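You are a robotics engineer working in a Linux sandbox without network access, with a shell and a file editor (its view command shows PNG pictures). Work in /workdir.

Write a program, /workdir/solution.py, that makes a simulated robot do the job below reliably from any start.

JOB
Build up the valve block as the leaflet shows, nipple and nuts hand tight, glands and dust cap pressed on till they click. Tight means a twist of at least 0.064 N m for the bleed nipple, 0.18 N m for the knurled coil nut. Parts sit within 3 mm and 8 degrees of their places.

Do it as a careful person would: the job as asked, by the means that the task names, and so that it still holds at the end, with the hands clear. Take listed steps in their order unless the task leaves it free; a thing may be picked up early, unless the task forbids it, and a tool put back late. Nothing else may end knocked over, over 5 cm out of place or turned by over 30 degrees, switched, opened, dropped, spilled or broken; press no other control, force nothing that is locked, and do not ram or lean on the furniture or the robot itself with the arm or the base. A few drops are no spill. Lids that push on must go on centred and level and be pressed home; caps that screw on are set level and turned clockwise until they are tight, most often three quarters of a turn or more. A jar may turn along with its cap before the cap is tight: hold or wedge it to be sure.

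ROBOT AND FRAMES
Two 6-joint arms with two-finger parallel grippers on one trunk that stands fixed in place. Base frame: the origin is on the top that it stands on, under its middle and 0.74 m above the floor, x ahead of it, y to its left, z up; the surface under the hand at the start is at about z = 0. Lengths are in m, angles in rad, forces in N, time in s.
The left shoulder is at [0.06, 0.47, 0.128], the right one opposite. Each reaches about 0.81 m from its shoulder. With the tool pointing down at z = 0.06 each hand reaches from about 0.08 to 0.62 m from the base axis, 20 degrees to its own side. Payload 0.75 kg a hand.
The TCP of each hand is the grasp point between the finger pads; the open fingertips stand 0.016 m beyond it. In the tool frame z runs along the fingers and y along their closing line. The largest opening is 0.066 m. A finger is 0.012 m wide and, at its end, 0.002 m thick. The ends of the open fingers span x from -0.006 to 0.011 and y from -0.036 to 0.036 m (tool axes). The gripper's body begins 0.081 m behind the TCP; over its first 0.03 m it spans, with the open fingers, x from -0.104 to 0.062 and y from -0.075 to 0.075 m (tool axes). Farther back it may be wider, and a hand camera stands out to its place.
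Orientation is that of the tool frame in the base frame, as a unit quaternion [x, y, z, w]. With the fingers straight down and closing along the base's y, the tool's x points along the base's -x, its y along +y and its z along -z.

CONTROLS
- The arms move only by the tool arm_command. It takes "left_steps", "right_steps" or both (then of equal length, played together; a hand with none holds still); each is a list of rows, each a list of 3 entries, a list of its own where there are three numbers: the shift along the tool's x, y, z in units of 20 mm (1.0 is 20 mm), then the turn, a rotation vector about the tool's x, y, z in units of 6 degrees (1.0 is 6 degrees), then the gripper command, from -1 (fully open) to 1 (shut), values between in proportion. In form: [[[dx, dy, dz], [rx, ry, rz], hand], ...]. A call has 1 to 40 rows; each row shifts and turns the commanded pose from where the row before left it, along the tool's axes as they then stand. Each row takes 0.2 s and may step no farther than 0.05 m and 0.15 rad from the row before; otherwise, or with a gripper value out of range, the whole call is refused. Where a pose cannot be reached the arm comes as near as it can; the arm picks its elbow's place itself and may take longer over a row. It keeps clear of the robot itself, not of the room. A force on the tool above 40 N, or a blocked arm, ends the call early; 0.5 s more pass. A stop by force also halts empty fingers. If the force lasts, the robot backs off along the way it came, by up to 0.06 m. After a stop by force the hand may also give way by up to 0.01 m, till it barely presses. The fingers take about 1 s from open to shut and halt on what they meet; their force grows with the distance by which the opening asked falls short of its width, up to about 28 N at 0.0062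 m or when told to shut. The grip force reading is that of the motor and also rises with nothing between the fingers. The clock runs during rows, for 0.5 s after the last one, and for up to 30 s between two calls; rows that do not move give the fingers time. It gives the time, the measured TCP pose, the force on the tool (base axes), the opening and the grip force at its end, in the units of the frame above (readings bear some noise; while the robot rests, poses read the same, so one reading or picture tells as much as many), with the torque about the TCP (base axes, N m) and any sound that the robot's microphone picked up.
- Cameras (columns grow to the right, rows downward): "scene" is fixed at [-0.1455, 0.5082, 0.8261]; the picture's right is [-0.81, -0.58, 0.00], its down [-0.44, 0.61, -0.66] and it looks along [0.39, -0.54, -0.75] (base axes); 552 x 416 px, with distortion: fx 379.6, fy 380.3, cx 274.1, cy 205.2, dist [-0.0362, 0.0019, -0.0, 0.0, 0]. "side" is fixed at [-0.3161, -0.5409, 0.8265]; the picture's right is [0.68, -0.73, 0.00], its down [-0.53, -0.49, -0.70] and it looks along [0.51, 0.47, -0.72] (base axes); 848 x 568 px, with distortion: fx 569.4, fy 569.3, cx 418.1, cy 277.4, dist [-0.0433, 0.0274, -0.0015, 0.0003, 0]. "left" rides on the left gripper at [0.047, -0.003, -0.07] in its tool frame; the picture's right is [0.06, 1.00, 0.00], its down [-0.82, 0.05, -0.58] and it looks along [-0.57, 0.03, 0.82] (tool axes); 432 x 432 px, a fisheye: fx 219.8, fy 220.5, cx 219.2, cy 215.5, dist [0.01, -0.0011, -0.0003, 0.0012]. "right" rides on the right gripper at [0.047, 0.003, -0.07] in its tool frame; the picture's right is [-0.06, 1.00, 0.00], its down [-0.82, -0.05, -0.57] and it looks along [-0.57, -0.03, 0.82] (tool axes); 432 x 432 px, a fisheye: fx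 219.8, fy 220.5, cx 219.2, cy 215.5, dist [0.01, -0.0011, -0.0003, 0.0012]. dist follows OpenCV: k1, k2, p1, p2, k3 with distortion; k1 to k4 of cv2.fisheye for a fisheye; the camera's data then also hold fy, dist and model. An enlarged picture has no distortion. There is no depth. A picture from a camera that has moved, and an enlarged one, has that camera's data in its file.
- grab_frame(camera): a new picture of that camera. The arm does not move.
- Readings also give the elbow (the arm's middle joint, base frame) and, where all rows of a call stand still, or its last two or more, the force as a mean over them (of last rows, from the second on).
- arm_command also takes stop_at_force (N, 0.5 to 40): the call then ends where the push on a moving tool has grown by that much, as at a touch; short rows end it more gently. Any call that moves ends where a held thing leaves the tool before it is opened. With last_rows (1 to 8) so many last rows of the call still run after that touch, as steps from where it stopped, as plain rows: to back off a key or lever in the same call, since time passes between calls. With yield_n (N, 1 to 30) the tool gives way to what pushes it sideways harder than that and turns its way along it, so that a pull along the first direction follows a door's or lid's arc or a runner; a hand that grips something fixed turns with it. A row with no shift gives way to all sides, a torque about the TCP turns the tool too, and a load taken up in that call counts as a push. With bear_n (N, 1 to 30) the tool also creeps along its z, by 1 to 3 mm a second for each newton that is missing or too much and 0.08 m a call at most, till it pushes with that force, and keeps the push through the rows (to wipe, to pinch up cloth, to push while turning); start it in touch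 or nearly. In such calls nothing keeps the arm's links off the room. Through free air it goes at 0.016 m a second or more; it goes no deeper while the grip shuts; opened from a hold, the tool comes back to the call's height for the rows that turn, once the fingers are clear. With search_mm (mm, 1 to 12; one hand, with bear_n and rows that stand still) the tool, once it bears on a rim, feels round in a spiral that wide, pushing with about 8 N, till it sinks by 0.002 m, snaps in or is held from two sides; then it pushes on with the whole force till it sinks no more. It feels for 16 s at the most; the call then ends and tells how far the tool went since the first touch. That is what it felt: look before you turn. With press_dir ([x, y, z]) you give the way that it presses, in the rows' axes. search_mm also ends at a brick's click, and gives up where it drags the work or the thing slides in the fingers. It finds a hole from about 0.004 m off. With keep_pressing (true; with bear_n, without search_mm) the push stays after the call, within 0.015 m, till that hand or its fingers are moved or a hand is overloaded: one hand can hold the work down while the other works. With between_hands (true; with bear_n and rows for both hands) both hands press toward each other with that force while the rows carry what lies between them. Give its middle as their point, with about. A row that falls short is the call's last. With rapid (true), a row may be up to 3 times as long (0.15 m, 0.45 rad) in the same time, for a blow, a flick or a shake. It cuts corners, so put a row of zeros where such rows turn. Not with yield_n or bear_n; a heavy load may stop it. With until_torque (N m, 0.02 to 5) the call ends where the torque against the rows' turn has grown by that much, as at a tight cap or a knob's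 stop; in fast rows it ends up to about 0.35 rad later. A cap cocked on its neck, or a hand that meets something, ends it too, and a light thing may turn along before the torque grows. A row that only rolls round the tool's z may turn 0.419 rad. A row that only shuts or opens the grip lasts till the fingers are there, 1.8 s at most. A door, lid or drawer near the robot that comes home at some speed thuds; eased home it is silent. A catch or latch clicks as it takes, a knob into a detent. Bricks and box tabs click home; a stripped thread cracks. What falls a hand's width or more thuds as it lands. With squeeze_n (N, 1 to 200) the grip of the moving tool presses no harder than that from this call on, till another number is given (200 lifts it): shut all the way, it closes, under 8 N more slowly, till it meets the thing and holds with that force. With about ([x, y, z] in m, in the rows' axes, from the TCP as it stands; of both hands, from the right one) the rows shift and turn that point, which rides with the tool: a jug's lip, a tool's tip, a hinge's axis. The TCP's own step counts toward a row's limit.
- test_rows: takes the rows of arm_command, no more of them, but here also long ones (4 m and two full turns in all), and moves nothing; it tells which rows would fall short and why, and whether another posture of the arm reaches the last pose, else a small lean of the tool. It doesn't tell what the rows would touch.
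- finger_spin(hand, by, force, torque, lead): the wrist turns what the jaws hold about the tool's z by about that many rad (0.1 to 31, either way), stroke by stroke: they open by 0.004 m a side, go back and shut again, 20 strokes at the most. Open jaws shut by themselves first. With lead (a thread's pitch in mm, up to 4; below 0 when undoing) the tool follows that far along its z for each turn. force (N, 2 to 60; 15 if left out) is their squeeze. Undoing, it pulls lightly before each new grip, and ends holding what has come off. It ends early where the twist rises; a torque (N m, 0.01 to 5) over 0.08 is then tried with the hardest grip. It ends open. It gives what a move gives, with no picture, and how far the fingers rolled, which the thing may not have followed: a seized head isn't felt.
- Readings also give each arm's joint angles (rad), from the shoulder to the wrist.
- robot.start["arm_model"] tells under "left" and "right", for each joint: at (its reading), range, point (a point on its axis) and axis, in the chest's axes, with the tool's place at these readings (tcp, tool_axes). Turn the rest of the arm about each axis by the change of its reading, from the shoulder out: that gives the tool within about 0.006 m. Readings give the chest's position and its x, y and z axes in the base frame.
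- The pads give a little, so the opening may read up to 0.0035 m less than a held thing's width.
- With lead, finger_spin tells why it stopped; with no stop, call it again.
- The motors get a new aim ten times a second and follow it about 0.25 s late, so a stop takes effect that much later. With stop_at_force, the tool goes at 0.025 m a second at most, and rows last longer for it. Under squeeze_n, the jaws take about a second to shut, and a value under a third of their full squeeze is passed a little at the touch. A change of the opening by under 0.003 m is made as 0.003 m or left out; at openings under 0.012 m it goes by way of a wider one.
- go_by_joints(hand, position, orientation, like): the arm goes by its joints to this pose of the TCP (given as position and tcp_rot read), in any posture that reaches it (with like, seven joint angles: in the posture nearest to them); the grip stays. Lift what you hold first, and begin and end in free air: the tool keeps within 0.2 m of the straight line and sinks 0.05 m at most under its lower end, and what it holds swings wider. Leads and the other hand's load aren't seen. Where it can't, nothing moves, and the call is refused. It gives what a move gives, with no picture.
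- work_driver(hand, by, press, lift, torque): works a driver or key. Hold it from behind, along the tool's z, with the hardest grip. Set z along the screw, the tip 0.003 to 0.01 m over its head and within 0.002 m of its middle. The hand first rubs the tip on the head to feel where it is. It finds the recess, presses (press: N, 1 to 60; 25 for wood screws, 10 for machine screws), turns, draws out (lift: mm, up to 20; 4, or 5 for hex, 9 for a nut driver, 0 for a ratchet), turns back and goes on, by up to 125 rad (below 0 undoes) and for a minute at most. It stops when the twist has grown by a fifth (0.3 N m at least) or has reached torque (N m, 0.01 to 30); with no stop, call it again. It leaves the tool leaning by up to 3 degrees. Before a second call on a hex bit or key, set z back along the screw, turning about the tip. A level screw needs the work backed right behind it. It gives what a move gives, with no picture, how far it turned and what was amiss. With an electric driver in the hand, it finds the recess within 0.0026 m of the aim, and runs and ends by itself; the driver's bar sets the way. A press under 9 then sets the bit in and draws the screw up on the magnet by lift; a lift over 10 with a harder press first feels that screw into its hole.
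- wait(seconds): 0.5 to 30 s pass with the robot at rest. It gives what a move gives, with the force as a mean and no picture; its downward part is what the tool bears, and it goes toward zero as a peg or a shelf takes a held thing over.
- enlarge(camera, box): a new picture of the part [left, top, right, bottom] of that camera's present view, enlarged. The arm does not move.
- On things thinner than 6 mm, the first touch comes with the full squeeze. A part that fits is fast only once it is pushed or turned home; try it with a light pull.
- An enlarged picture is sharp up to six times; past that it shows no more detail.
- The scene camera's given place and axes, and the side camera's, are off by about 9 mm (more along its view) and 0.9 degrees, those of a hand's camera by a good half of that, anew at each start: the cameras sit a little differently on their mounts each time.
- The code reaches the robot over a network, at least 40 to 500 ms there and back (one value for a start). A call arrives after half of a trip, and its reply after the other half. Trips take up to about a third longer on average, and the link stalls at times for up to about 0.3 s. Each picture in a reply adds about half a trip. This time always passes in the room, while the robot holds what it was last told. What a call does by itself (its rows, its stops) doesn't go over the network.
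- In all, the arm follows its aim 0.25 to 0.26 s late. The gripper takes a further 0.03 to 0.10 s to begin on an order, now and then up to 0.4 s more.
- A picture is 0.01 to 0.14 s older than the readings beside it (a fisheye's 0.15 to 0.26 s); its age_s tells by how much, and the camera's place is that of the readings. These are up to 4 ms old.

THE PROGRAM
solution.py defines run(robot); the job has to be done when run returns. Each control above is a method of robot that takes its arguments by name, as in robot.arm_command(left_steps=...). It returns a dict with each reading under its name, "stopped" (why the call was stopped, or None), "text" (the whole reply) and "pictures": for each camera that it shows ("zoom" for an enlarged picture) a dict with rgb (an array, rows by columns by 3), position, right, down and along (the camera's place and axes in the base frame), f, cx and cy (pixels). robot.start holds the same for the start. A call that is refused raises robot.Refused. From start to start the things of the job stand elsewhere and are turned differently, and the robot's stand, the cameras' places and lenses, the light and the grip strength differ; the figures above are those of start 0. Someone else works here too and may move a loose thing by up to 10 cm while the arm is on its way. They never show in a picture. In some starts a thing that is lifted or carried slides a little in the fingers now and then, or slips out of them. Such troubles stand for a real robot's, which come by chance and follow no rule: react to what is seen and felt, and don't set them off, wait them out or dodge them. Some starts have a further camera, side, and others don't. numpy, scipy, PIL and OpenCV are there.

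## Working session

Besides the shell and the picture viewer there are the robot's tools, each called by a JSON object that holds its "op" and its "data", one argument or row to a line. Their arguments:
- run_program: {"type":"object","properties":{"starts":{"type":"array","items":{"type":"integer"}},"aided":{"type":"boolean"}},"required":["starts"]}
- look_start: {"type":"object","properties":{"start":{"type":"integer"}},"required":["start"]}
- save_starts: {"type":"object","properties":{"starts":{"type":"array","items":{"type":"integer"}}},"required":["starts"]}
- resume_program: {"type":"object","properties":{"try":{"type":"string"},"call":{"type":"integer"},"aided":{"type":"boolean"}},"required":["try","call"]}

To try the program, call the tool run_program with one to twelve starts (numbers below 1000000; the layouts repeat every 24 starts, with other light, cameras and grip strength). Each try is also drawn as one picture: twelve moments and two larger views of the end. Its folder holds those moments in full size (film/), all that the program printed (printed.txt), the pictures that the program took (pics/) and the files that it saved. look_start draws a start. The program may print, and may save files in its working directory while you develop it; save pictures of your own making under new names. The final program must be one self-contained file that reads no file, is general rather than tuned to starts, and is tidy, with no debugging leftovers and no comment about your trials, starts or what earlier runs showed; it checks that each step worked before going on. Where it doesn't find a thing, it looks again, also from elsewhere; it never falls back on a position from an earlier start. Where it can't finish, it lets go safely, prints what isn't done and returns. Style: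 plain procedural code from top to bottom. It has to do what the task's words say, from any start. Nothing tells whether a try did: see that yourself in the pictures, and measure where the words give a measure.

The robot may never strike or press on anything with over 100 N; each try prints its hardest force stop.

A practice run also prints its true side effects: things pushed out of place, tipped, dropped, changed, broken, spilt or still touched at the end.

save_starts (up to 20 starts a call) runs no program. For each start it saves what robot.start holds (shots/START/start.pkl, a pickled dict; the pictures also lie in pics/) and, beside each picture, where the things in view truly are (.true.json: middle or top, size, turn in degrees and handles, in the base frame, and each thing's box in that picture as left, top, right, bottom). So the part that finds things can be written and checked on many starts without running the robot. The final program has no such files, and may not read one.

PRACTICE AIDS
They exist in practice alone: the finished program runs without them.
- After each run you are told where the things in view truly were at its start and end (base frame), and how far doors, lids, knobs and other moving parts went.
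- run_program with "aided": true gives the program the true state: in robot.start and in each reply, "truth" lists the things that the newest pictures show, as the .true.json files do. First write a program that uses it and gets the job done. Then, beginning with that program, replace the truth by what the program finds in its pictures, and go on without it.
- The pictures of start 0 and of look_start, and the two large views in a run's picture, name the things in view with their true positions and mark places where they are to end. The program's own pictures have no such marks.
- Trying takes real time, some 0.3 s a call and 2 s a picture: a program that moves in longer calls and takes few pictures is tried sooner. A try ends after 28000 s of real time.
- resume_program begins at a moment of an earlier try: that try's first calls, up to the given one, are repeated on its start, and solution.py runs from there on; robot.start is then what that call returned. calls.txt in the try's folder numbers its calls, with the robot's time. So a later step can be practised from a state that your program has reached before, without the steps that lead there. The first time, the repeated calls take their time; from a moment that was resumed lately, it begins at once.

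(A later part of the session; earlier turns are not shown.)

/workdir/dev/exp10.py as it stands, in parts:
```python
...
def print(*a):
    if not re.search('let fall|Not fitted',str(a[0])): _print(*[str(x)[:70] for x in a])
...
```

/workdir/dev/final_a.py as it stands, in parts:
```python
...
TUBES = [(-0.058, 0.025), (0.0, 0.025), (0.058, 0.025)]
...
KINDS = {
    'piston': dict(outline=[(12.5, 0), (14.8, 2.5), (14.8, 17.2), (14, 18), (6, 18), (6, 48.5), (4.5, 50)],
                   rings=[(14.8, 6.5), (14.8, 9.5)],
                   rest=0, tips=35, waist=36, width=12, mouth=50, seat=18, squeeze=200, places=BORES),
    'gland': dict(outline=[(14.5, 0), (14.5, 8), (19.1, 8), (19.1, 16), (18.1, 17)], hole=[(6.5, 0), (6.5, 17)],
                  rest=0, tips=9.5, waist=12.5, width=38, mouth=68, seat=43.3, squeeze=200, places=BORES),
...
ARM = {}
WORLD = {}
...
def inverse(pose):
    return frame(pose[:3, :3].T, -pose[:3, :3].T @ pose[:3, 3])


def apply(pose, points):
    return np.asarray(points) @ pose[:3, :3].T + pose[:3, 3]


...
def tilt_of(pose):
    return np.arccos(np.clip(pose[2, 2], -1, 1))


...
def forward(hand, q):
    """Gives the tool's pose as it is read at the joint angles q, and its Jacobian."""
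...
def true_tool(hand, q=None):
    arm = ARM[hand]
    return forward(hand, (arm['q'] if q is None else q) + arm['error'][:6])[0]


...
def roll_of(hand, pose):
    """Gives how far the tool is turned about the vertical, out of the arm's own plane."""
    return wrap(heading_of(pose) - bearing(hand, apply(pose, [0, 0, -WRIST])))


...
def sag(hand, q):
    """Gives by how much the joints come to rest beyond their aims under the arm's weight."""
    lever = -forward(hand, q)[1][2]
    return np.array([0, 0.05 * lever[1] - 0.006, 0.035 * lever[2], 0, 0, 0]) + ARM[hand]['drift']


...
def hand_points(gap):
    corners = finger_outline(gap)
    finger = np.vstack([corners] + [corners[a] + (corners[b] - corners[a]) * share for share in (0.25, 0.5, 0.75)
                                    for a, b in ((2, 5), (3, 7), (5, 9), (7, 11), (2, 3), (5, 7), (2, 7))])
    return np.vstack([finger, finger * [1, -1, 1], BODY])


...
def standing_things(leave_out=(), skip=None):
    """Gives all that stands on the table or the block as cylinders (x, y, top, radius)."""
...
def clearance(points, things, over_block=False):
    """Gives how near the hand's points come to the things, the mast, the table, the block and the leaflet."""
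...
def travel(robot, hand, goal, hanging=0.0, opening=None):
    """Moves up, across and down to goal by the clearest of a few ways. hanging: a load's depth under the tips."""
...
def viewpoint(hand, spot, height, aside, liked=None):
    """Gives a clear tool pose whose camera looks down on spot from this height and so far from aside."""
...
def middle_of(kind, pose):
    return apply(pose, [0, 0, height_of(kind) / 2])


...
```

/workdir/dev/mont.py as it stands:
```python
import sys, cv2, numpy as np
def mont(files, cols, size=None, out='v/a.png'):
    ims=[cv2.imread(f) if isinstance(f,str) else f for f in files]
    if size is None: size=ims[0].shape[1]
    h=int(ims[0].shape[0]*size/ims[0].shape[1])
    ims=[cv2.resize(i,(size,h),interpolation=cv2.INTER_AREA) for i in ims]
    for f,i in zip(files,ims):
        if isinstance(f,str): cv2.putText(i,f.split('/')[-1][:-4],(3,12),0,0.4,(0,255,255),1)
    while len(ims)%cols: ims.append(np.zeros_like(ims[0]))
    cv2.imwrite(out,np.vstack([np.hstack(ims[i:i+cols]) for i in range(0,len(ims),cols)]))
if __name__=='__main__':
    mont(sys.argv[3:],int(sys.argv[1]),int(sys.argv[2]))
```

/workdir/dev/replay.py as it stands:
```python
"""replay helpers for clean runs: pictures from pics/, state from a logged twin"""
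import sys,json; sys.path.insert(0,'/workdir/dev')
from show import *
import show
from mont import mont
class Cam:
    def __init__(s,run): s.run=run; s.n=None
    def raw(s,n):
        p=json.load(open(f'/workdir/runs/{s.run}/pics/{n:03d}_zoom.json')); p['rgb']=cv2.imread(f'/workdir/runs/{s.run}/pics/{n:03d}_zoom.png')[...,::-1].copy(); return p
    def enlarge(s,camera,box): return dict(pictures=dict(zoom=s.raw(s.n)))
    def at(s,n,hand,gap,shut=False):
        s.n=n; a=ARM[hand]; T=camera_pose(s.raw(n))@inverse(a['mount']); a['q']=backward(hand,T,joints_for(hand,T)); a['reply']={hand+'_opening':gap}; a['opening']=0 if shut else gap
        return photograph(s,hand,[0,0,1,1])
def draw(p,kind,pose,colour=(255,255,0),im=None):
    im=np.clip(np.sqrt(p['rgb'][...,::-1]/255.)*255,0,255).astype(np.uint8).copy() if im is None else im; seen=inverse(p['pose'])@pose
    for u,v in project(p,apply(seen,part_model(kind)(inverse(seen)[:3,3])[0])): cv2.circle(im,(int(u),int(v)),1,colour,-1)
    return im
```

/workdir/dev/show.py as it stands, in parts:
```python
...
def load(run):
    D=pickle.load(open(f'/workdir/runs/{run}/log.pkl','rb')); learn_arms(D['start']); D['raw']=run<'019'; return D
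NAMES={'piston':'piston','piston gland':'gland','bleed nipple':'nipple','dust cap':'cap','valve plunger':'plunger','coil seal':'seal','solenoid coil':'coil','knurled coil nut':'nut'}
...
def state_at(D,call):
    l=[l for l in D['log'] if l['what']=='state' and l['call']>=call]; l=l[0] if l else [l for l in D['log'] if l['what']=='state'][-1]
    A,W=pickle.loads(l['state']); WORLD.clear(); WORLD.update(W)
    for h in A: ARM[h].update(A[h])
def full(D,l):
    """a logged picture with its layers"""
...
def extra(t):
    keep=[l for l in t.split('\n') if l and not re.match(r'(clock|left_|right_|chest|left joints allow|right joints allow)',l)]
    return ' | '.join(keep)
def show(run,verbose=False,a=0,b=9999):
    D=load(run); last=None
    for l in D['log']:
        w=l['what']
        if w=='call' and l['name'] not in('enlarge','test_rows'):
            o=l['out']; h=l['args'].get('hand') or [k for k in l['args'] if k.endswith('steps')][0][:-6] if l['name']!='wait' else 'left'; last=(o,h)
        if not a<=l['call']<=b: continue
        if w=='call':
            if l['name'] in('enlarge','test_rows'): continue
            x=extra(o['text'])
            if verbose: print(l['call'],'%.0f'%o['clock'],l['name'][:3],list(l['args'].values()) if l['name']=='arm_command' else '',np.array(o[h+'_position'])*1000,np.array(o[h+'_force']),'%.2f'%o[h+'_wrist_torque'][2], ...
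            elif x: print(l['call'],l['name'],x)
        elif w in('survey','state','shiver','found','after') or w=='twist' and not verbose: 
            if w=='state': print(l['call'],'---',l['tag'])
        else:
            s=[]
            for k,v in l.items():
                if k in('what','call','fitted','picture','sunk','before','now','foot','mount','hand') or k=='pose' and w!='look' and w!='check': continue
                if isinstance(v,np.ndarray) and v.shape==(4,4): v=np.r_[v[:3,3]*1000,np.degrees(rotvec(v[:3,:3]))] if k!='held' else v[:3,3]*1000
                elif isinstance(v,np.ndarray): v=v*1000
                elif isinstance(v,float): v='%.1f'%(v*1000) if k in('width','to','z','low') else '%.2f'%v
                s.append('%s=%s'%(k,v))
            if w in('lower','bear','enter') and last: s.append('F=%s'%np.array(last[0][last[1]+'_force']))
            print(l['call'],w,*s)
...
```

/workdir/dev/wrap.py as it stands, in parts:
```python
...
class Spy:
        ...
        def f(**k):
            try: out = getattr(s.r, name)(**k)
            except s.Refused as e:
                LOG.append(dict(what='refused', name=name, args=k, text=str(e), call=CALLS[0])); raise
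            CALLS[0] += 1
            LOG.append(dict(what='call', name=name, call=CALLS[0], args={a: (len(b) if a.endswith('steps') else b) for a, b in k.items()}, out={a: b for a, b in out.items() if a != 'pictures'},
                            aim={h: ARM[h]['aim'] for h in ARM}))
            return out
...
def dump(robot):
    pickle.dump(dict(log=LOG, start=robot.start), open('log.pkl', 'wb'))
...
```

View /workdir/v/a.png

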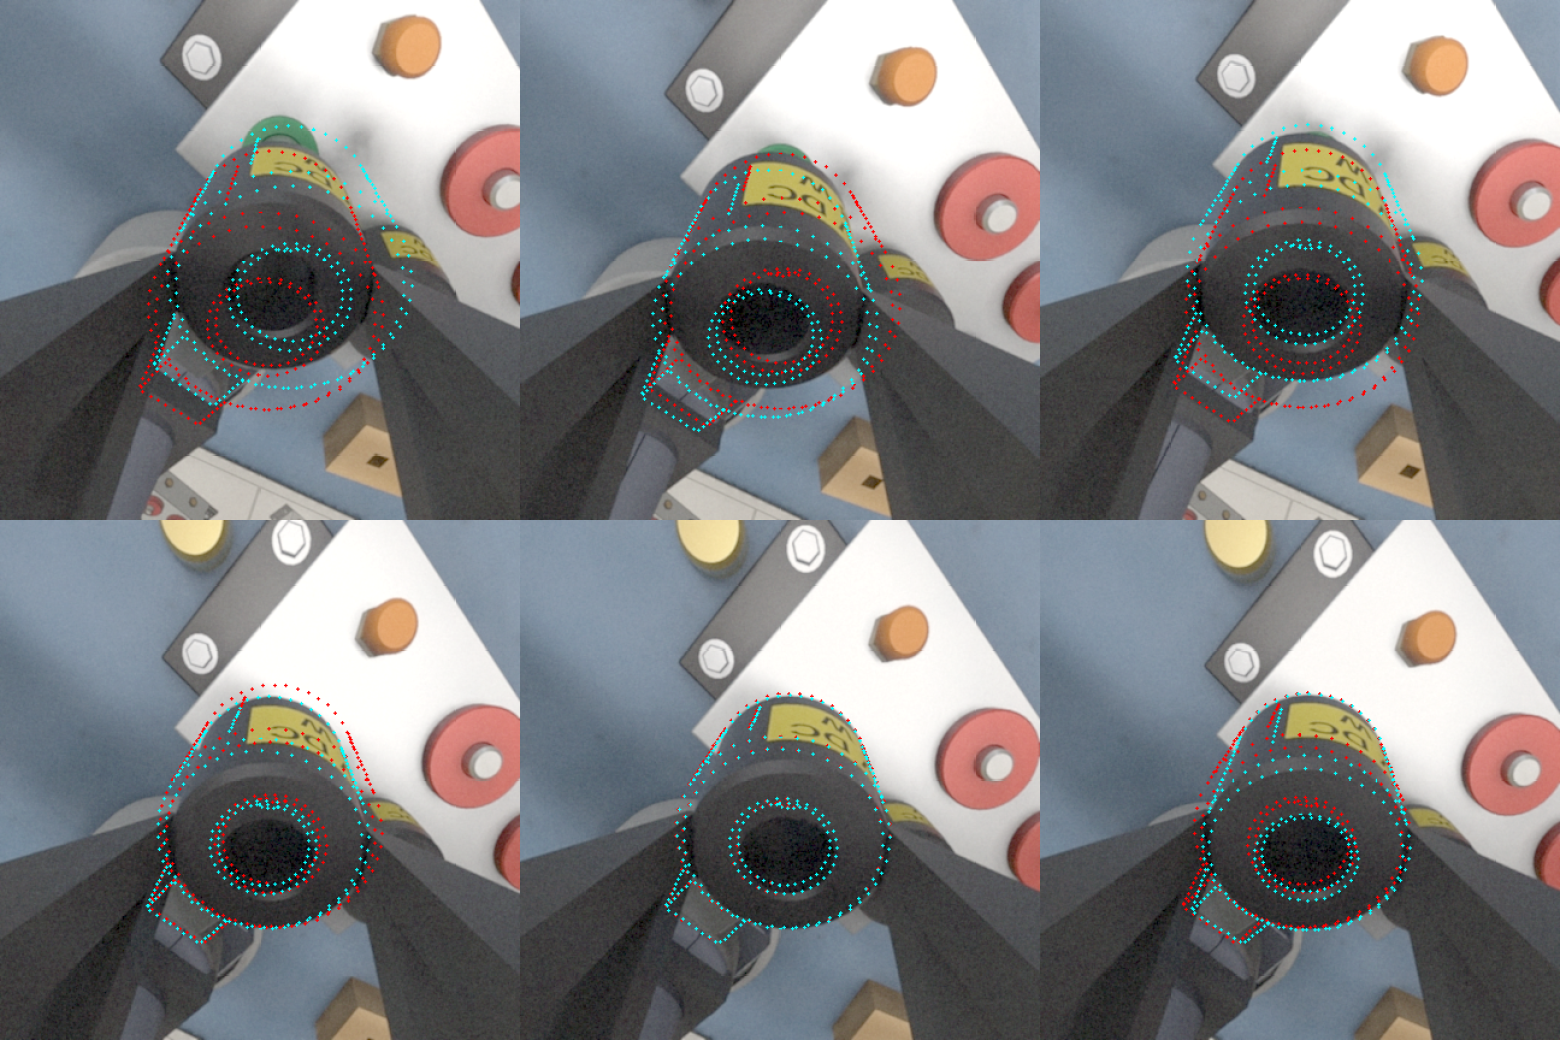

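```bash
cd /workdir; cat > t77.py <<'EOF'
import sys; sys.path.insert(0,'dev')
from replay import *
D=load('025_start171'); c=[l['call'] for l in D['log'] if l['what']=='state' and l['tag']=='seal'][-1]; state_at(D,c)
WORLD['fitted']+=[('coil',TUBES[0]),('coil',TUBES[1])]
R=Cam('024_start171'); hand='left'
for n in (868,871,873,877,881,885,889):
    R.at(n,hand,.066); T=true_tool(hand); print(n,ARM[hand]['q'].round(2).tolist(),T[:3,3]*1000,'roll %.2f'%roll_of(hand,T),'room %.0f'%(1000*clearance(apply(T,hand_points(.066)),standing_things())))
R.at(871,hand,.066); ARM[hand]['aim']=ARM[hand]['q']; ARM[hand]['unsure']=False
def follow(robot,hand,way,**k):
    for q in way: T=true_tool(hand,q); print('   ',q.round(2).tolist(),T[:3,3]*1000,'room %.0f'%(1000*clearance(apply(T,hand_points(.066)),standing_things())))
show.follow=follow
spot=[WORLD['block'][0,3]+.14,.12]; travel(None,hand,viewpoint(hand,spot,.31,.03,0.),opening=.066)
print(ARM['left']['error'].round(3).tolist())
EOF
python3 t77.py; python3 - <<'EOF'
import sys; sys.path.insert(0,'/workdir/dev')
from show import *
import collections
C=collections.Counter()
for r in sorted(glob.glob('/workdir/runs/02[1235]*')):
    D=load(r.split('/')[-1])
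    for l in D['log']:
        if l['what']=='refused': C['REF '+l['name']+' '+re.sub(r'[\d.]+','#',l['text'])[:150]]+=1
        if l['what']=='call' and l['name']=='arm_command' and ('reach' in l['out']['text'] or 'short' in l['out']['text']): C[re.sub(r'[-\d.]+','#',extra(l['out']['text']))[:250]]+=1
for k,v in C.most_common(12): print(v,k)
EOF
```

```text
868 [1.51, 0.31, 1.57, -0.01, 1.33, -0.17] [ 81.2  43.7 102.2] roll -0.15 room 10
871 [1.58, 0.35, 1.51, -0.01, 1.34, 1.29] [ 53.1  29.2 106.4] roll 1.30 room -3
873 [1.59, 0.35, 1.51, -0.01, 1.34, 1.3] [ 49.5  29.7 104.5] roll 1.31 room -6
877 [1.58, 0.35, 1.52, -0.01, 1.32, 1.3] [ 49.6  28.3 100.6] roll 1.31 room -6
881 [1.58, 0.35, 1.52, -0.01, 1.32, 1.3] [49.9 28.9 99.9] roll 1.31 room -6
885 [1.58, 0.35, 1.52, -0.01, 1.32, 1.3] [49.9 29.1 99.4] roll 1.31 room -6
889 [1.58, 0.35, 1.52, -0.01, 1.32, 1.3] [50.  29.  98.9] roll 1.31 room -6
    [1.58, 0.34, 1.5, -0.01, 1.36, 1.29] [ 53.1  29.2 113. ] room -1
    [1.58, 0.33, 1.47, -0.01, 1.4, 1.29] [ 53.1  29.2 125.8] room 6
    [1.58, 0.32, 1.44, -0.01, 1.44, 1.29] [ 53.1  29.2 138.5] room 8
    [1.58, 0.32, 1.42, -0.01, 1.46, 1.29] [ 53.1  29.2 145.1] room 9
    [1.54, 0.29, 1.44, -0.01, 1.47, 1.27] [ 69.6  35.8 151.9] room 26
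    [1.49, 0.26, 1.46, -0.01, 1.48, 1.25] [ 88.6  43.4 159.7] room 47
    [1.44, 0.23, 1.47, -0.01, 1.49, 1.22] [111.6  52.7 169.2] room 73
    [1.37, 0.2, 1.47, -0.01, 1.51, 1.19] [138.5  63.6 180.3] room 103
    [1.29, 0.18, 1.47, -0.01, 1.54, 1.15] [168.   75.6 192.3] room 126
    [1.22, 0.16, 1.44, -0.01, 1.57, 1.11] [197.4  87.6 204.4] room 138
    [1.14, 0.16, 1.41, -0.01, 1.6, 1.07] [224.3  98.6 215.5] room 149
    [1.08, 0.16, 1.38, -0.01, 1.63, 1.03] [247.3 108.1 224.9] room 159
    [1.03, 0.17, 1.34, -0.01, 1.66, 1.01] [266.3 115.9 232.6] room 167
    [0.99, 0.18, 1.3, -0.01, 1.68, 0.99] [282.8 122.7 239.4] room 173
[0.01, 0.004, -0.009, 0.007, -0.021, 0.014, 0.004, -0.002, 0.01, -0.0, 0.004, 0.002]
3 right hand out of reach, approached as far as the arm can: row # (row #: the arm would meet the robot's body; short by # m and # rad) | stops so far: #, the hardest at # N
3 right hand out of reach, approached as far as the arm can: row # (row #: the arm would meet the robot's body; short by # m and # rad)
2 left hand out of reach, approached as far as the arm can: row # (row #: the arm would meet the robot's body; short by # m and # rad)
```

```bash
cd /workdir; cat > t78.py <<'EOF'
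import sys; sys.path.insert(0,'/workdir/dev')
from show import *
DR=[]
for r in sorted(glob.glob('/workdir/runs/01[5678]*')+glob.glob('/workdir/runs/02[1235]*')):
    D=load(r.split('/')[-1]); C=[l for l in D['log'] if l['what']=='call']
    for l in D['log']:
        if l['what']=='state' and r.split('/')[-1]>'018':
            A,W=pickle.loads(l['state']); DR+=[A[h]['drift'] for h in A]
    n=0
    for i,l in enumerate(C):
        if l['name']=='arm_command' and 'out of reach' in l['out']['text']:
            n+=1
            if n>3: continue
            h='left' if 'left_steps' in l['args'] else 'right'; prev=[c for c in C[:i] if 'clock' in c['out']][-1]
            print(r[-12:],l['call'],'rows',l['args'][h+'_steps'],'dt %.1f'%(l['out']['clock']-prev['out']['clock']),l['out']['stopped'],np.array(l['out'][h+'_position'])*1000,'aim',forward(h,C[i+1]['aim'][h])[0][:3,3]*1000,extra(l['out']['text'])[48:190],'next',C[i+1]['name'])
print((np.percentile(np.abs(DR),[50,90,99,100],axis=0)*1000))
EOF
python3 t78.py | cut -c1-330
```

```text
s/015_start0 728 rows 13 dt 0.8 None [ 132.6 -348.1   59. ] aim [ 138.6 -342.4   64. ] e arm can: row 1 (row 1: the arm would meet the robot's body; short by 0.003 m and 0.017 rad) next arm_command
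s/015_start0 729 rows 13 dt 0.7 None [ 131.6 -348.3   58.5] aim [ 142.4 -338.6   67.1] e arm can: row 1 (row 1: the arm would meet the robot's body; short by 0.007 m and 0.035 rad) next arm_command
s/015_start0 730 rows 6 dt 0.8 None [ 131.5 -348.5   58.4] aim [ 145.8 -336.7   41.1] e arm can: row 1 (row 1: the arm would meet the robot's body; short by 0.007 m and 0.017 rad) next arm_command
s/015_start5 333 rows 13 dt 0.9 None [ 118.4 -340.9   38.1] aim [ 123.6 -333.    43.7] e arm can: row 1 (row 1: the arm would meet the robot's body; short by 0.005 m and 0.017 rad) next arm_command
s/015_start5 334 rows 5 dt 0.8 None [ 117.3 -342.7   36.9] aim [ 124.9 -332.8   23.1] e arm can: row 1 (row 1: the arm would meet the robot's body; short by 0.006 m and 0.017 rad) next arm_commandTraceback (most recent call last):
  File "/workdir/t78.py", line 5, in <module>
    D=load(r.split('/')[-1]); C=[l for l in D['log'] if l['what']=='call']
  File "/workdir/dev/show.py", line 5, in load
    D=pickle.load(open(f'/workdir/runs/{run}/log.pkl','rb')); learn_arms(D['start']); D['raw']=run<'019'; return D
                  ~~~~^^^^^^^^^^^^^^^^^^^^^^^^^^^^^^^^^^^^^
FileNotFoundError: [Errno 2] No such file or directory: '/workdir/runs/016_start0/log.pkl'
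```

```bash
cd /workdir; sed -i "s/01\[5678\]/01[78]/" t78.py; python3 t78.py | cut -c1-330; ls runs/016_start0; head -c 2500 runs/016_start0/printed.txt
```

```text
calls.txt
film
film.png
guard.pkl
pics
printed.txt
solution.pyTraceback (most recent call last):
  File "/workdir/t78.py", line 5, in <module>
    D=load(r.split('/')[-1]); C=[l for l in D['log'] if l['what']=='call']
  File "/workdir/dev/show.py", line 5, in load
    D=pickle.load(open(f'/workdir/runs/{run}/log.pkl','rb')); learn_arms(D['start']); D['raw']=run<'019'; return D
                  ~~~~^^^^^^^^^^^^^^^^^^^^^^^^^^^^^^^^^^^^^
FileNotFoundError: [Errno 2] No such file or directory: '/workdir/runs/018_start26/log.pkl'
```

```bash
cd /workdir; sed -i "s#^for r in .*#for r in sorted(f[:-8] for f in glob.glob('/workdir/runs/0[12][1235-8]*/log.pkl') if f[14:17]>'016'):#" t78.py; python3 t78.py | cut -c1-330
```

```text
/021_start55 691 rows 28 dt 16.2 None [ -10.3 -130.1  163.3] aim [-74.9 -96.9 144.5] e arm can: row 23 (row 23: the arm would meet the robot's body; short by 0.007 m and 0.017 rad) | stops so far: 1, the hardest at 40 N next enlarge
/021_start55 695 rows 9 dt 1.7 None [ -20.9 -132.3  170.4] aim [-75.1 -97.  144.5] e arm can: row 4 (row 4: the arm would meet the robot's body; short by 0.006 m and 0.017 rad) | stops so far: 1, the hardest at 40 N next enlarge
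/021_start55 699 rows 8 dt 1.8 None [ -27.9 -133.8  177.7] aim [-75.1 -97.  144.5] e arm can: row 4 (row 4: the arm would meet the robot's body; short by 0.028 m and 0.07 rad) | stops so far: 1, the hardest at 40 N next enlarge
022_start131 193 rows 13 dt 1.0 None [70.3 43.2 39.9] aim [73.7 35.5 53.6]  arm can: row 1 (row 1: the arm would meet the robot's body; short by 0.007 m and 0.017 rad) next enlarge
022_start131 195 rows 4 dt 1.4 None [70.2 43.7 39.5] aim [76.7 33.9 35.9]  arm can: row 1 (row 1: the arm would meet the robot's body; short by 0.009 m and 0.017 rad) next arm_command
023_start144 274 rows 20 dt 4.3 None [ -4.  -46.  150.2] aim [-13.6 -31.6 149.3] e arm can: row 18 (row 18: the arm would meet the robot's body; short by 0.015 m and 0.07 rad) next enlarge
023_start144 278 rows 5 dt 1.1 None [ -4.6 -44.6 161.1] aim [-13.1 -31.1 149.3] e arm can: row 2 (row 2: the arm would meet the robot's body; short by 0.008 m and 0.017 rad) next enlarge
023_start144 282 rows 5 dt 1.0 None [ -5.7 -41.5 168.2] aim [-12.8 -32.8 147.1] e arm can: row 2 (row 2: the arm would meet the robot's body; short by 0.008 m and 0.017 rad) next enlarge
[[ 0.3  2.1  1.4  0.5  0.8  0.7]
 [ 1.4  6.6  5.8  2.   3.5  2.3]
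 [ 2.5  8.9 15.2  3.4  6.3  3.8]
 [ 4.  12.5 16.2  6.5 10.5  4.8]]
```

```bash
cd /workdir; cat > t79.py <<'EOF'
import sys,collections; sys.path.insert(0,'/workdir/dev')
from show import *
H=[]
for r in sorted(f[14:-8] for f in glob.glob('/workdir/runs/0[12][1235-8]*/log.pkl') if f[14:17]>'016'):
    D=load(r); C={l['call']:l for l in D['log'] if l['what']=='call'}; first=True
    for l in D['log']:
        if l['what']=='grip': first=True
        if l['what']=='held' and 'hand' in l:
            state_at(D,l['call']); k=l['kind']; m=middle_of(k,l['pose'])
            T=[t for t in C[l['call']]['out'].get('truth') or [] if NAMES.get(t['name'])==k and np.linalg.norm(np.array(t['centre'])-m)<.03]
            t=min(T,key=lambda t:np.linalg.norm(np.array(t['centre'])-m)) if T else None
            p=full(D,l); p.pop('soft')
            gap=[x for x in D['log'] if x['what']=='call' and x['call']<=l['call'] and l['hand']+'_opening' in x['out']][-1]['out'][l['hand']+'_opening']
            H.append(dict(run=r,call=l['call'],kind=k,first=first,share=l['share'],before=l['before'],now=l['now'],mount=l['mount'],picture=p,truth=t,dz=t['centre'][2]-m[2] if t else np.nan,tilt=tilt_of(l['pose']),gap=gap)); first=False
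pickle.dump(H,open('held2.pkl','wb'))
for k in KINDS:
    h=[x for x in H if x['kind']==k]; print(k,len(h),'share',np.percentile([x['share'] for x in h],[0,5,25,50,90]).round(2).tolist(),'dz',np.nanpercentile([x['dz']*1000 for x in h],[0,5,50,95,100]))
for i,x in enumerate(H):
    ch=inverse(x['before'])@x['now']
    if abs(x['dz'])>.0025 or x['share']<.45 or abs(ch[2,3])>.002: print(i,x['run'],x['call'],x['kind'],int(x['first']),'share %.2f dz %.1f'%(x['share'],x['dz']*1000),'change',ch[:3,3]*1000,'%.0f'%np.degrees(tilt_of(ch)),'tilt est %.0f true %s'%(np.degrees(x['tilt']),x['truth'] and x['truth'].get('tilt')))
EOF
python3 t79.py | cut -c1-200; python3 - <<'EOF'
import sys; sys.path.insert(0,'/workdir/dev')
from show import *
D=load('021_start55')
for l in D['log']:
    if l['what']=='call' and 690<=l['call']<=704 and 'clock' in l['out']: print(l['call'],l['name'],l['args'].get('right_steps'),np.array(l['out']['right_position'])*1000,forward('right',l['aim']['right']+sag('right',l['aim']['right']))[0][:3,3]*1000)
EOF
```

```text
piston 68 share [0.55, 0.6, 0.72, 0.76, 0.83] dz [-2.5 -1.6 -0.4  0.7  1.1]
gland 104 share [0.3, 0.37, 0.57, 0.64, 0.72] dz [-3.4 -0.9 -0.1  1.5  5.5]
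nipple 28 share [0.27, 0.28, 0.44, 0.54, 0.6] dz [-3.1 -1.9 -0.7  9.  10.3]
cap 22 share [0.2, 0.2, 0.28, 0.33, 0.44] dz [-0.9 -0.5  0.9  2.4  3. ]
plunger 75 share [0.49, 0.55, 0.6, 0.63, 0.73] dz [-2.7 -2.2 -0.5  0.9  1.4]
seal 224 share [0.08, 0.33, 0.47, 0.52, 0.58] dz [-3.  -1.9 -0.8  0.3  4.7]
coil 84 share [0.25, 0.53, 0.6, 0.65, 0.72] dz [-7.2 -1.8 -0.5  0.5  1.9]
nut 82 share [0.26, 0.4, 0.69, 0.72, 0.77] dz [-2.2 -2.  -0.7  1.3  1.7]
9 017_start0 158 seal 0 share 0.35 dz -0.5 change [-0.5 -0.7  0.5] 1 tilt est 1 true 20
20 017_start0 244 seal 0 share 0.42 dz -0.6 change [-0.2 -0.4 -0.2] 17 tilt est 16 true 16
22 017_start0 259 seal 0 share 0.44 dz -1.1 change [-0.  -0.2  0.2] 0 tilt est 0 true 1
29 017_start2 129 seal 0 share 0.43 dz -0.7 change [-0.  -0.   0.2] 0 tilt est 0 true 1
35 017_start2 173 seal 0 share 0.42 dz -0.1 change [0. 0. 0.] 0 tilt est 1 true 1
38 017_start2 202 seal 0 share 0.41 dz -0.9 change [-0.  -0.   0.2] 1 tilt est 0 true 1
40 017_start2 218 seal 0 share 0.44 dz -1.0 change [0. 0. 0.] 1 tilt est 1 true 1
42 017_start2 233 seal 0 share 0.44 dz -0.8 change [ 0.   0.1 -0.3] 1 tilt est 0 true 1
46 017_start2 261 seal 0 share 0.45 dz -0.6 change [-0.1 -0.1  0.3] 0 tilt est 0 true 1
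66 017_start4 206 seal 0 share 0.40 dz -0.9 change [ 0.  -0.   0.1] 0 tilt est 0 true 1
76 017_start5 86 seal 1 share 0.59 dz -0.3 change [ 0.4 -1.1  2. ] 0 tilt est 1 true 1
87 017_start5 181 seal 0 share 0.38 dz -0.9 change [0.  0.2 0.5] 2 tilt est 2 true 1
89 017_start5 203 seal 1 share 0.54 dz -1.4 change [ 0.5 -1.   2.1] 3 tilt est 3 true 3
94 017_start5 245 seal 0 share 0.35 dz 0.0 change [ 0.1 -0.2 -1.5] 23 tilt est 22 true 25
96 017_start5 260 seal 0 share 0.18 dz -0.7 change [ 0.   1.9 -0.7] 13 tilt est 13 true 1
111 017_start7 198 seal 1 share 0.53 dz -2.1 change [-0.4 -0.2  2.1] 1 tilt est 1 true 0
112 017_start7 207 seal 0 share 0.40 dz -1.5 change [0. 0. 0.] 1 tilt est 1 true 1
118 017_start7 253 seal 0 share 0.10 dz 2.3 change [ 0.6  2.7 -3.2] 25 tilt est 25 true 1
119 017_start7 257 seal 0 share 0.08 dz 4.7 change [ 0.3  1.3 -1.7] 10 tilt est 10 true 26
134 017_start9 197 seal 0 share 0.44 dz -0.1 change [ 0. -0.  0.] 1 tilt est 1 true 1
136 017_start9 211 seal 0 share 0.43 dz -0.3 change [-0.1 -0.1  0.4] 0 tilt est 0 true 1
142 017_start9 253 seal 0 share 0.42 dz -0.2 change [-0.1 -0.1  0.3] 0 tilt est 0 true 1
164 018_start25 343 cap 1 share 0.31 dz 1.7 change [ 0.2 -1.  -1.9] 0 tilt est 1 true 1
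183 018_start27 348 cap 1 share 0.31 dz 3.0 change [ 2.   0.8 -1.9] 1 tilt est 1 true 0
190 018_start27 566 coil 1 share 0.67 dz -0.1 change [ 0.5  0.8 -2.1] 0 tilt est 0 true 0
191 018_start27 599 coil 1 share 0.62 dz 0.4 change [ 0.7  0.7 -2.2] 0 tilt est 0 true 0
200 018_start29 215 nipple 1 share 0.36 dz 3.3 change [0.8 0.2 0.3] 1 tilt est 2 true 0
201 018_start29 343 cap 1 share 0.36 dz 1.7 change [ 0.8  1.8 -0. ] 1 tilt est 1 true 0
205 018_start29 477 seal 1 share 0.45 dz -1.4 change [ 0.1 -0.1  2.3] 1 tilt est 1 true 1
206 018_start29 516 seal 1 share 0.30 dz -2.2 change [0.3 0.2 3. ] 5 tilt est 5 true 1
207 018_start29 556 seal 1 share 0.50 dz -1.8 change [-0.4  0.8  2.6] 4 tilt est 3 true 3
219 018_start30 356 cap 1 share 0.20 dz 2.3 change [ 0.4 -0.1  0.1] 0 tilt est 1 true 1
229 018_start30 704 nut 1 share 0.37 dz nan change [-1.   2.1  0.2] 1 tilt est 1 true None
237 018_start31 335 cap 1 share 0.44 dz 0.9 change [ 0.4  0.9 -0.1] 0 tilt est 0 true 0
255 018_start32 340 cap 1 share 0.43 dz -0.3 change [-0.8  0.4 -0. ] 0 tilt est 0 true 0
259 018_start32 472 seal 1 share 0.39 dz -2.2 change [-0.5  0.1  1.9] 4 tilt est 4 true 1
273 018_start33 388 cap 1 share 0.25 dz 0.2 change [0.1 1.2 0.1] 0 tilt est 1 true 1
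278 018_start33 571 seal 1 share 0.44 dz -1.5 change [-0.7  0.7  1.5] 5 tilt est 5 true 5
286 018_start34 83 piston 1 share 0.74 dz -1.5 change [ 0.5 -0.7 -2.3] 1 tilt est 1 true 0
291 018_start34 472 cap 1 share 0.20 dz 0.6 change [ 0.5  0.7 -0. ] 0 tilt est 0 true 0
297 018_start34 673 seal 1 share 0.37 dz -1.6 change [ 0.3 -0.4  1.6] 8 tilt est 8 true 3
336 021_start48 229 gland 1 share 0.31 dz -3.4 change [ 1.3  0.  -0.2] 6 tilt est 36 true 34
339 021_start48 545 cap 1 share 0.28 dz -0.9 change [-0.1  0.1 -1.9] 0 tilt est 90 true 90
340 021_start48 575 cap 1 share 0.20 dz 0.9 change [ 0.7  0.7 -0. ] 0 tilt est 0 true 1
345 021_start48 811 plunger 1 share 0.57 dz -2.7 change [-1.4  0.5  0.8] 1 tilt est 90 true 90
351 021_start48 1197 coil 1 share 0.36 dz -1.7 change [-1.   0.2 -0.5] 1 tilt est 90 true 90
354 021_start48 1341 nut 1 share 0.26 dz -1.3 change [-0.  -0.1  0. ] 0 tilt est 90 true 90
363 021_start51 704 cap 1 share 0.28 dz 1.5 change [0.7 0.9 0.2] 0 tilt est 1 true 0
365 021_start51 873 seal 1 share 0.26 dz -0.5 change [ 0.8 -0.7  0.7] 5 tilt est 5 true 1
379 021_start55 257 nipple 1 share 0.34 dz 9.2 change [ 1.8  0.8 -0.1] 7 tilt est 7 true 1
380 021_start55 271 nipple 0 share 0.33 dz 8.3 change [0. 0. 0.] 0 tilt est 1 true 6
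381 021_start55 287 nipple 0 share 0.29 dz 7.9 change [-0. -0.  0.] 1 tilt est 1 true 6
382 021_start55 302 nipple 0 share 0.27 dz 8.6 change [ 0.1 -0.1 -0. ] 0 tilt est 0 true 7
383 021_start55 317 nipple 0 share 0.27 dz 8.7 change [ 0.1 -0.  -0. ] 0 tilt est 0 true 7
384 021_start55 331 nipple 0 share 0.33 dz 10.3 change [ 0.4  0.3 -2. ] 0 tilt est 0 true 7
387 021_start55 849 seal 1 share 0.28 dz 1.2 change [ 0.2 -0.   1.8] 14 tilt est 14 true 16
397 021_start59 227 gland 1 share 0.39 dz 1.5 change [-2.5  1.3  0.8] 3 tilt est 3 true 179
400 021_start59 271 gland 0 share 0.37 dz 3.1 change [ 0.9 -0.1 -2.6] 0 tilt est 1 true 173
401 021_start59 284 gland 0 share 0.55 dz 5.4 change [-1.2  0.2 -2. ] 2 tilt est 2 true 173
402 021_start59 297 gland 0 share 0.42 dz 5.5 change [-0.1  0.4  0.4] 0 tilt est 0 true 164
406 021_start59 500 gland 0 share 0.30 dz 0.6 change [-3.  -0.5  0.3] 0 tilt est 1 true 9
407 021_start59 515 gland 0 share 0.31 dz -0.2 change [ 0.4 -0.1  0. ] 1 tilt est 1 true 15
408 021_start59 527 gland 0 share 0.30 dz 0.2 change [-0.2  0.  -0. ] 1 tilt est 1 true 14
409 021_start59 542 gland 0 share 0.32 dz 0.0 change [0.  0.1 0. ] 0 tilt est 0 true 13
423 022_start120 351 cap 1 share 0.34 dz 0.1 change [0.7 0.3 0.1] 0 tilt est 1 true 0
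427 022_start120 486 seal 1 share 0.42 dz -0.8 change [0.5 0.4 0.6] 2 tilt est 2 true 1
428 022_start120 515 seal 1 share 0.42 dz -1.0 change [0.2 0.3 1.5] 5 tilt est 5 true 5
433 022_start120 692 nut 1 share 0.40 dz 1.5 change [-0.4  0.3  0.1] 1 tilt est 0 true 0
441 022_start121 342 cap 1 share 0.29 dz 1.0 change [ 0.7 -0.5  0.1] 0 tilt est 0 true 1
447 022_start121 549 seal 1 share 0.44 dz -1.1 change [-0.3  0.4 -0.5] 3 tilt est 3 true 0
460 022_start124 382 cap 1 share 0.38 dz 2.4 change [ 1.2 -0.7 -1.9] 0 tilt est 1 true 1
478 022_start126 325 cap 1 share 0.34 dz 1.6 change [0.1 0.2 0.1] 0 tilt est 0 true 1
496 022_start130 341 cap 1 share 0.34 dz 0.7 change [-1.1  0.   0.1] 0 tilt est 0 true 1
501 022_start130 522 seal 1 share 0.43 dz -1.0 change [-0.2  0.4  1.3] 3 tilt est 3 true 3
502 022_start130 553 seal 1 share 0.31 dz -3.0 change [0.4 1.3 2.8] 6 tilt est 6 true 4
513 022_start131 261 nipple 1 share 0.68 dz -3.1 change [-0.2 -0.3  0.2] 1 tilt est 1 true 0
514 022_start131 385 cap 1 share 0.31 dz 0.7 change [ 0.6  0.5 -0. ] 0 tilt est 0 true 1
515 022_start131 419 plunger 1 share 0.70 dz -2.6 change [ 0.2 -0.3 -0.1] 1 tilt est 1 true 1
518 022_start131 531 seal 1 share 0.30 dz -1.3 change [ 0.1  0.5 -0.5] 5 tilt est 5 true 0
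519 022_start131 564 seal 1 share 0.32 dz -1.7 change [ 0.2  0.7 -0.5] 5 tilt est 5 true 1
520 022_start131 597 seal 1 share 0.40 dz -1.5 change [ 0.5  0.3 -0.7] 4 tilt est 4 true 1
527 022_start132 84 piston 1 share 0.76 dz -2.0 change [-0.  -0.5 -2.4] 1 tilt est 1 true 0
532 022_start132 346 cap 1 share 0.36 dz 1.4 change [1.3 0.5 0.1] 1 tilt est 1 true 0
555 022_start133 508 seal 1 share 0.43 dz -1.5 change [0.2 1.2 0.6] 3 tilt est 3 true 3
569 023_start122 677 seal 1 share 0.33 dz -0.9 change [-0.4 -0.2  1.8] 4 tilt est 3 true 1
570 023_start122 764 coil 1 share 0.25 dz -7.2 change [-5.1 -0.7  0.5] 5 tilt est 95 true 91
587 023_start123 947 nut 1 share 0.27 dz 1.1 change [-3.6  0.7 -0.1] 6 tilt est 85 true 88
591 023_start125 189 piston 1 share 0.59 dz -2.2 change [ 0.1  0.  -2.3] 1 tilt est 1 true 1
594 023_start125 606 seal 1 share 0.32 dz -1.3 change [-0.2 -0.7  1.9] 4 tilt est 3 true 2
595 023_start125 708 coil 1 share 0.59 dz 0.4 change [-1.2  0.9 -2.2] 1 tilt est 1 true 1
602 023_start127 861 seal 1 share 0.51 dz -1.7 change [ 0.6 -0.1  2.3] 4 tilt est 4 true 4
612 023_start128 684 coil 1 share 0.53 dz -3.5 change [0.6 0.4 0. ] 1 tilt est 90 true 89
615 023_start128 905 nut 1 share 0.28 dz nan change [0.8 0.2 0.3] 1 tilt est 92 true None
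629 023_start144 586 seal 1 share 0.43 dz -1.0 change [-0.   0.5  1.4] 4 tilt est 4 true 4
632 023_start144 1057 nut 1 share 0.43 dz 1.7 change [2.  0.3 0.3] 0 tilt est 90 true 90
638 023_start145 498 gland 1 share 0.55 dz -2.9 change [-0.  -0.  -1.6] 0 tilt est 179 true 180
641 023_start145 587 seal 1 share 0.24 dz -2.0 change [-0.7  0.2  1. ] 4 tilt est 5 true 1
642 023_start145 624 seal 1 share 0.43 dz -1.2 change [-0.7  0.5  0.3] 2 tilt est 2 true 1
643 023_start145 767 coil 1 share 0.60 dz -4.2 change [-0.4 -0.6 -1.9] 1 tilt est 90 true 90
654 025_start171 392 cap 1 share 0.30 dz 1.3 change [ 1.3 -0.9 -2. ] 1 tilt est 1 true 0
660 025_start171 589 seal 1 share 0.54 dz -1.0 change [-0.3 -1.4  2.1] 3 tilt est 3 true 3
663 025_start171 805 coil 1 share 0.30 dz 0.3 change [4.5 3.1 1.1] 5 tilt est 85 true 92
664 025_start171 862 coil 1 share 0.27 dz 1.9 change [-7.   1.3  0.3] 4 tilt est 86 true 91
674 025_start195 345 cap 1 share 0.43 dz 0.3 change [-0.2  0.2  0.1] 1 tilt est 1 true 0
691 arm_command 28 [ -10.3 -130.1  163.3] [ 337.3 -248.1  235.3]
693 arm_command 3 [  43.3 -170.3  209.9] [-74.  -99.3 136.2]
694 go_by_joints None [  43.7 -170.8  210.2] [ -10.4 -130.4  188. ]
695 arm_command 9 [ -20.9 -132.3  170.4] [  43.2 -171.6  209. ]
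697 arm_command 3 [  23.2 -171.9  222.9] [-74.3 -99.4 136.2]
698 go_by_joints None [  23.3 -172.   223.1] [ -20.5 -133.1  195.3]
699 arm_command 8 [ -27.9 -133.8  177.7] [  23.3 -173.2  222. ]
701 go_by_joints None [ -28.4 -133.3  177.8] [-74.3 -99.4 136.2]
702 arm_command 2 [ -28.4 -133.5  177.7] [ -28.  -135.3  177. ]
703 arm_command 1 [ -28.4 -133.5  177.6] [ -28.3 -134.7  177. ]
704 arm_command 6 [ -28.7 -133.3  208.5] [ -28.3 -134.7  177. ]
```

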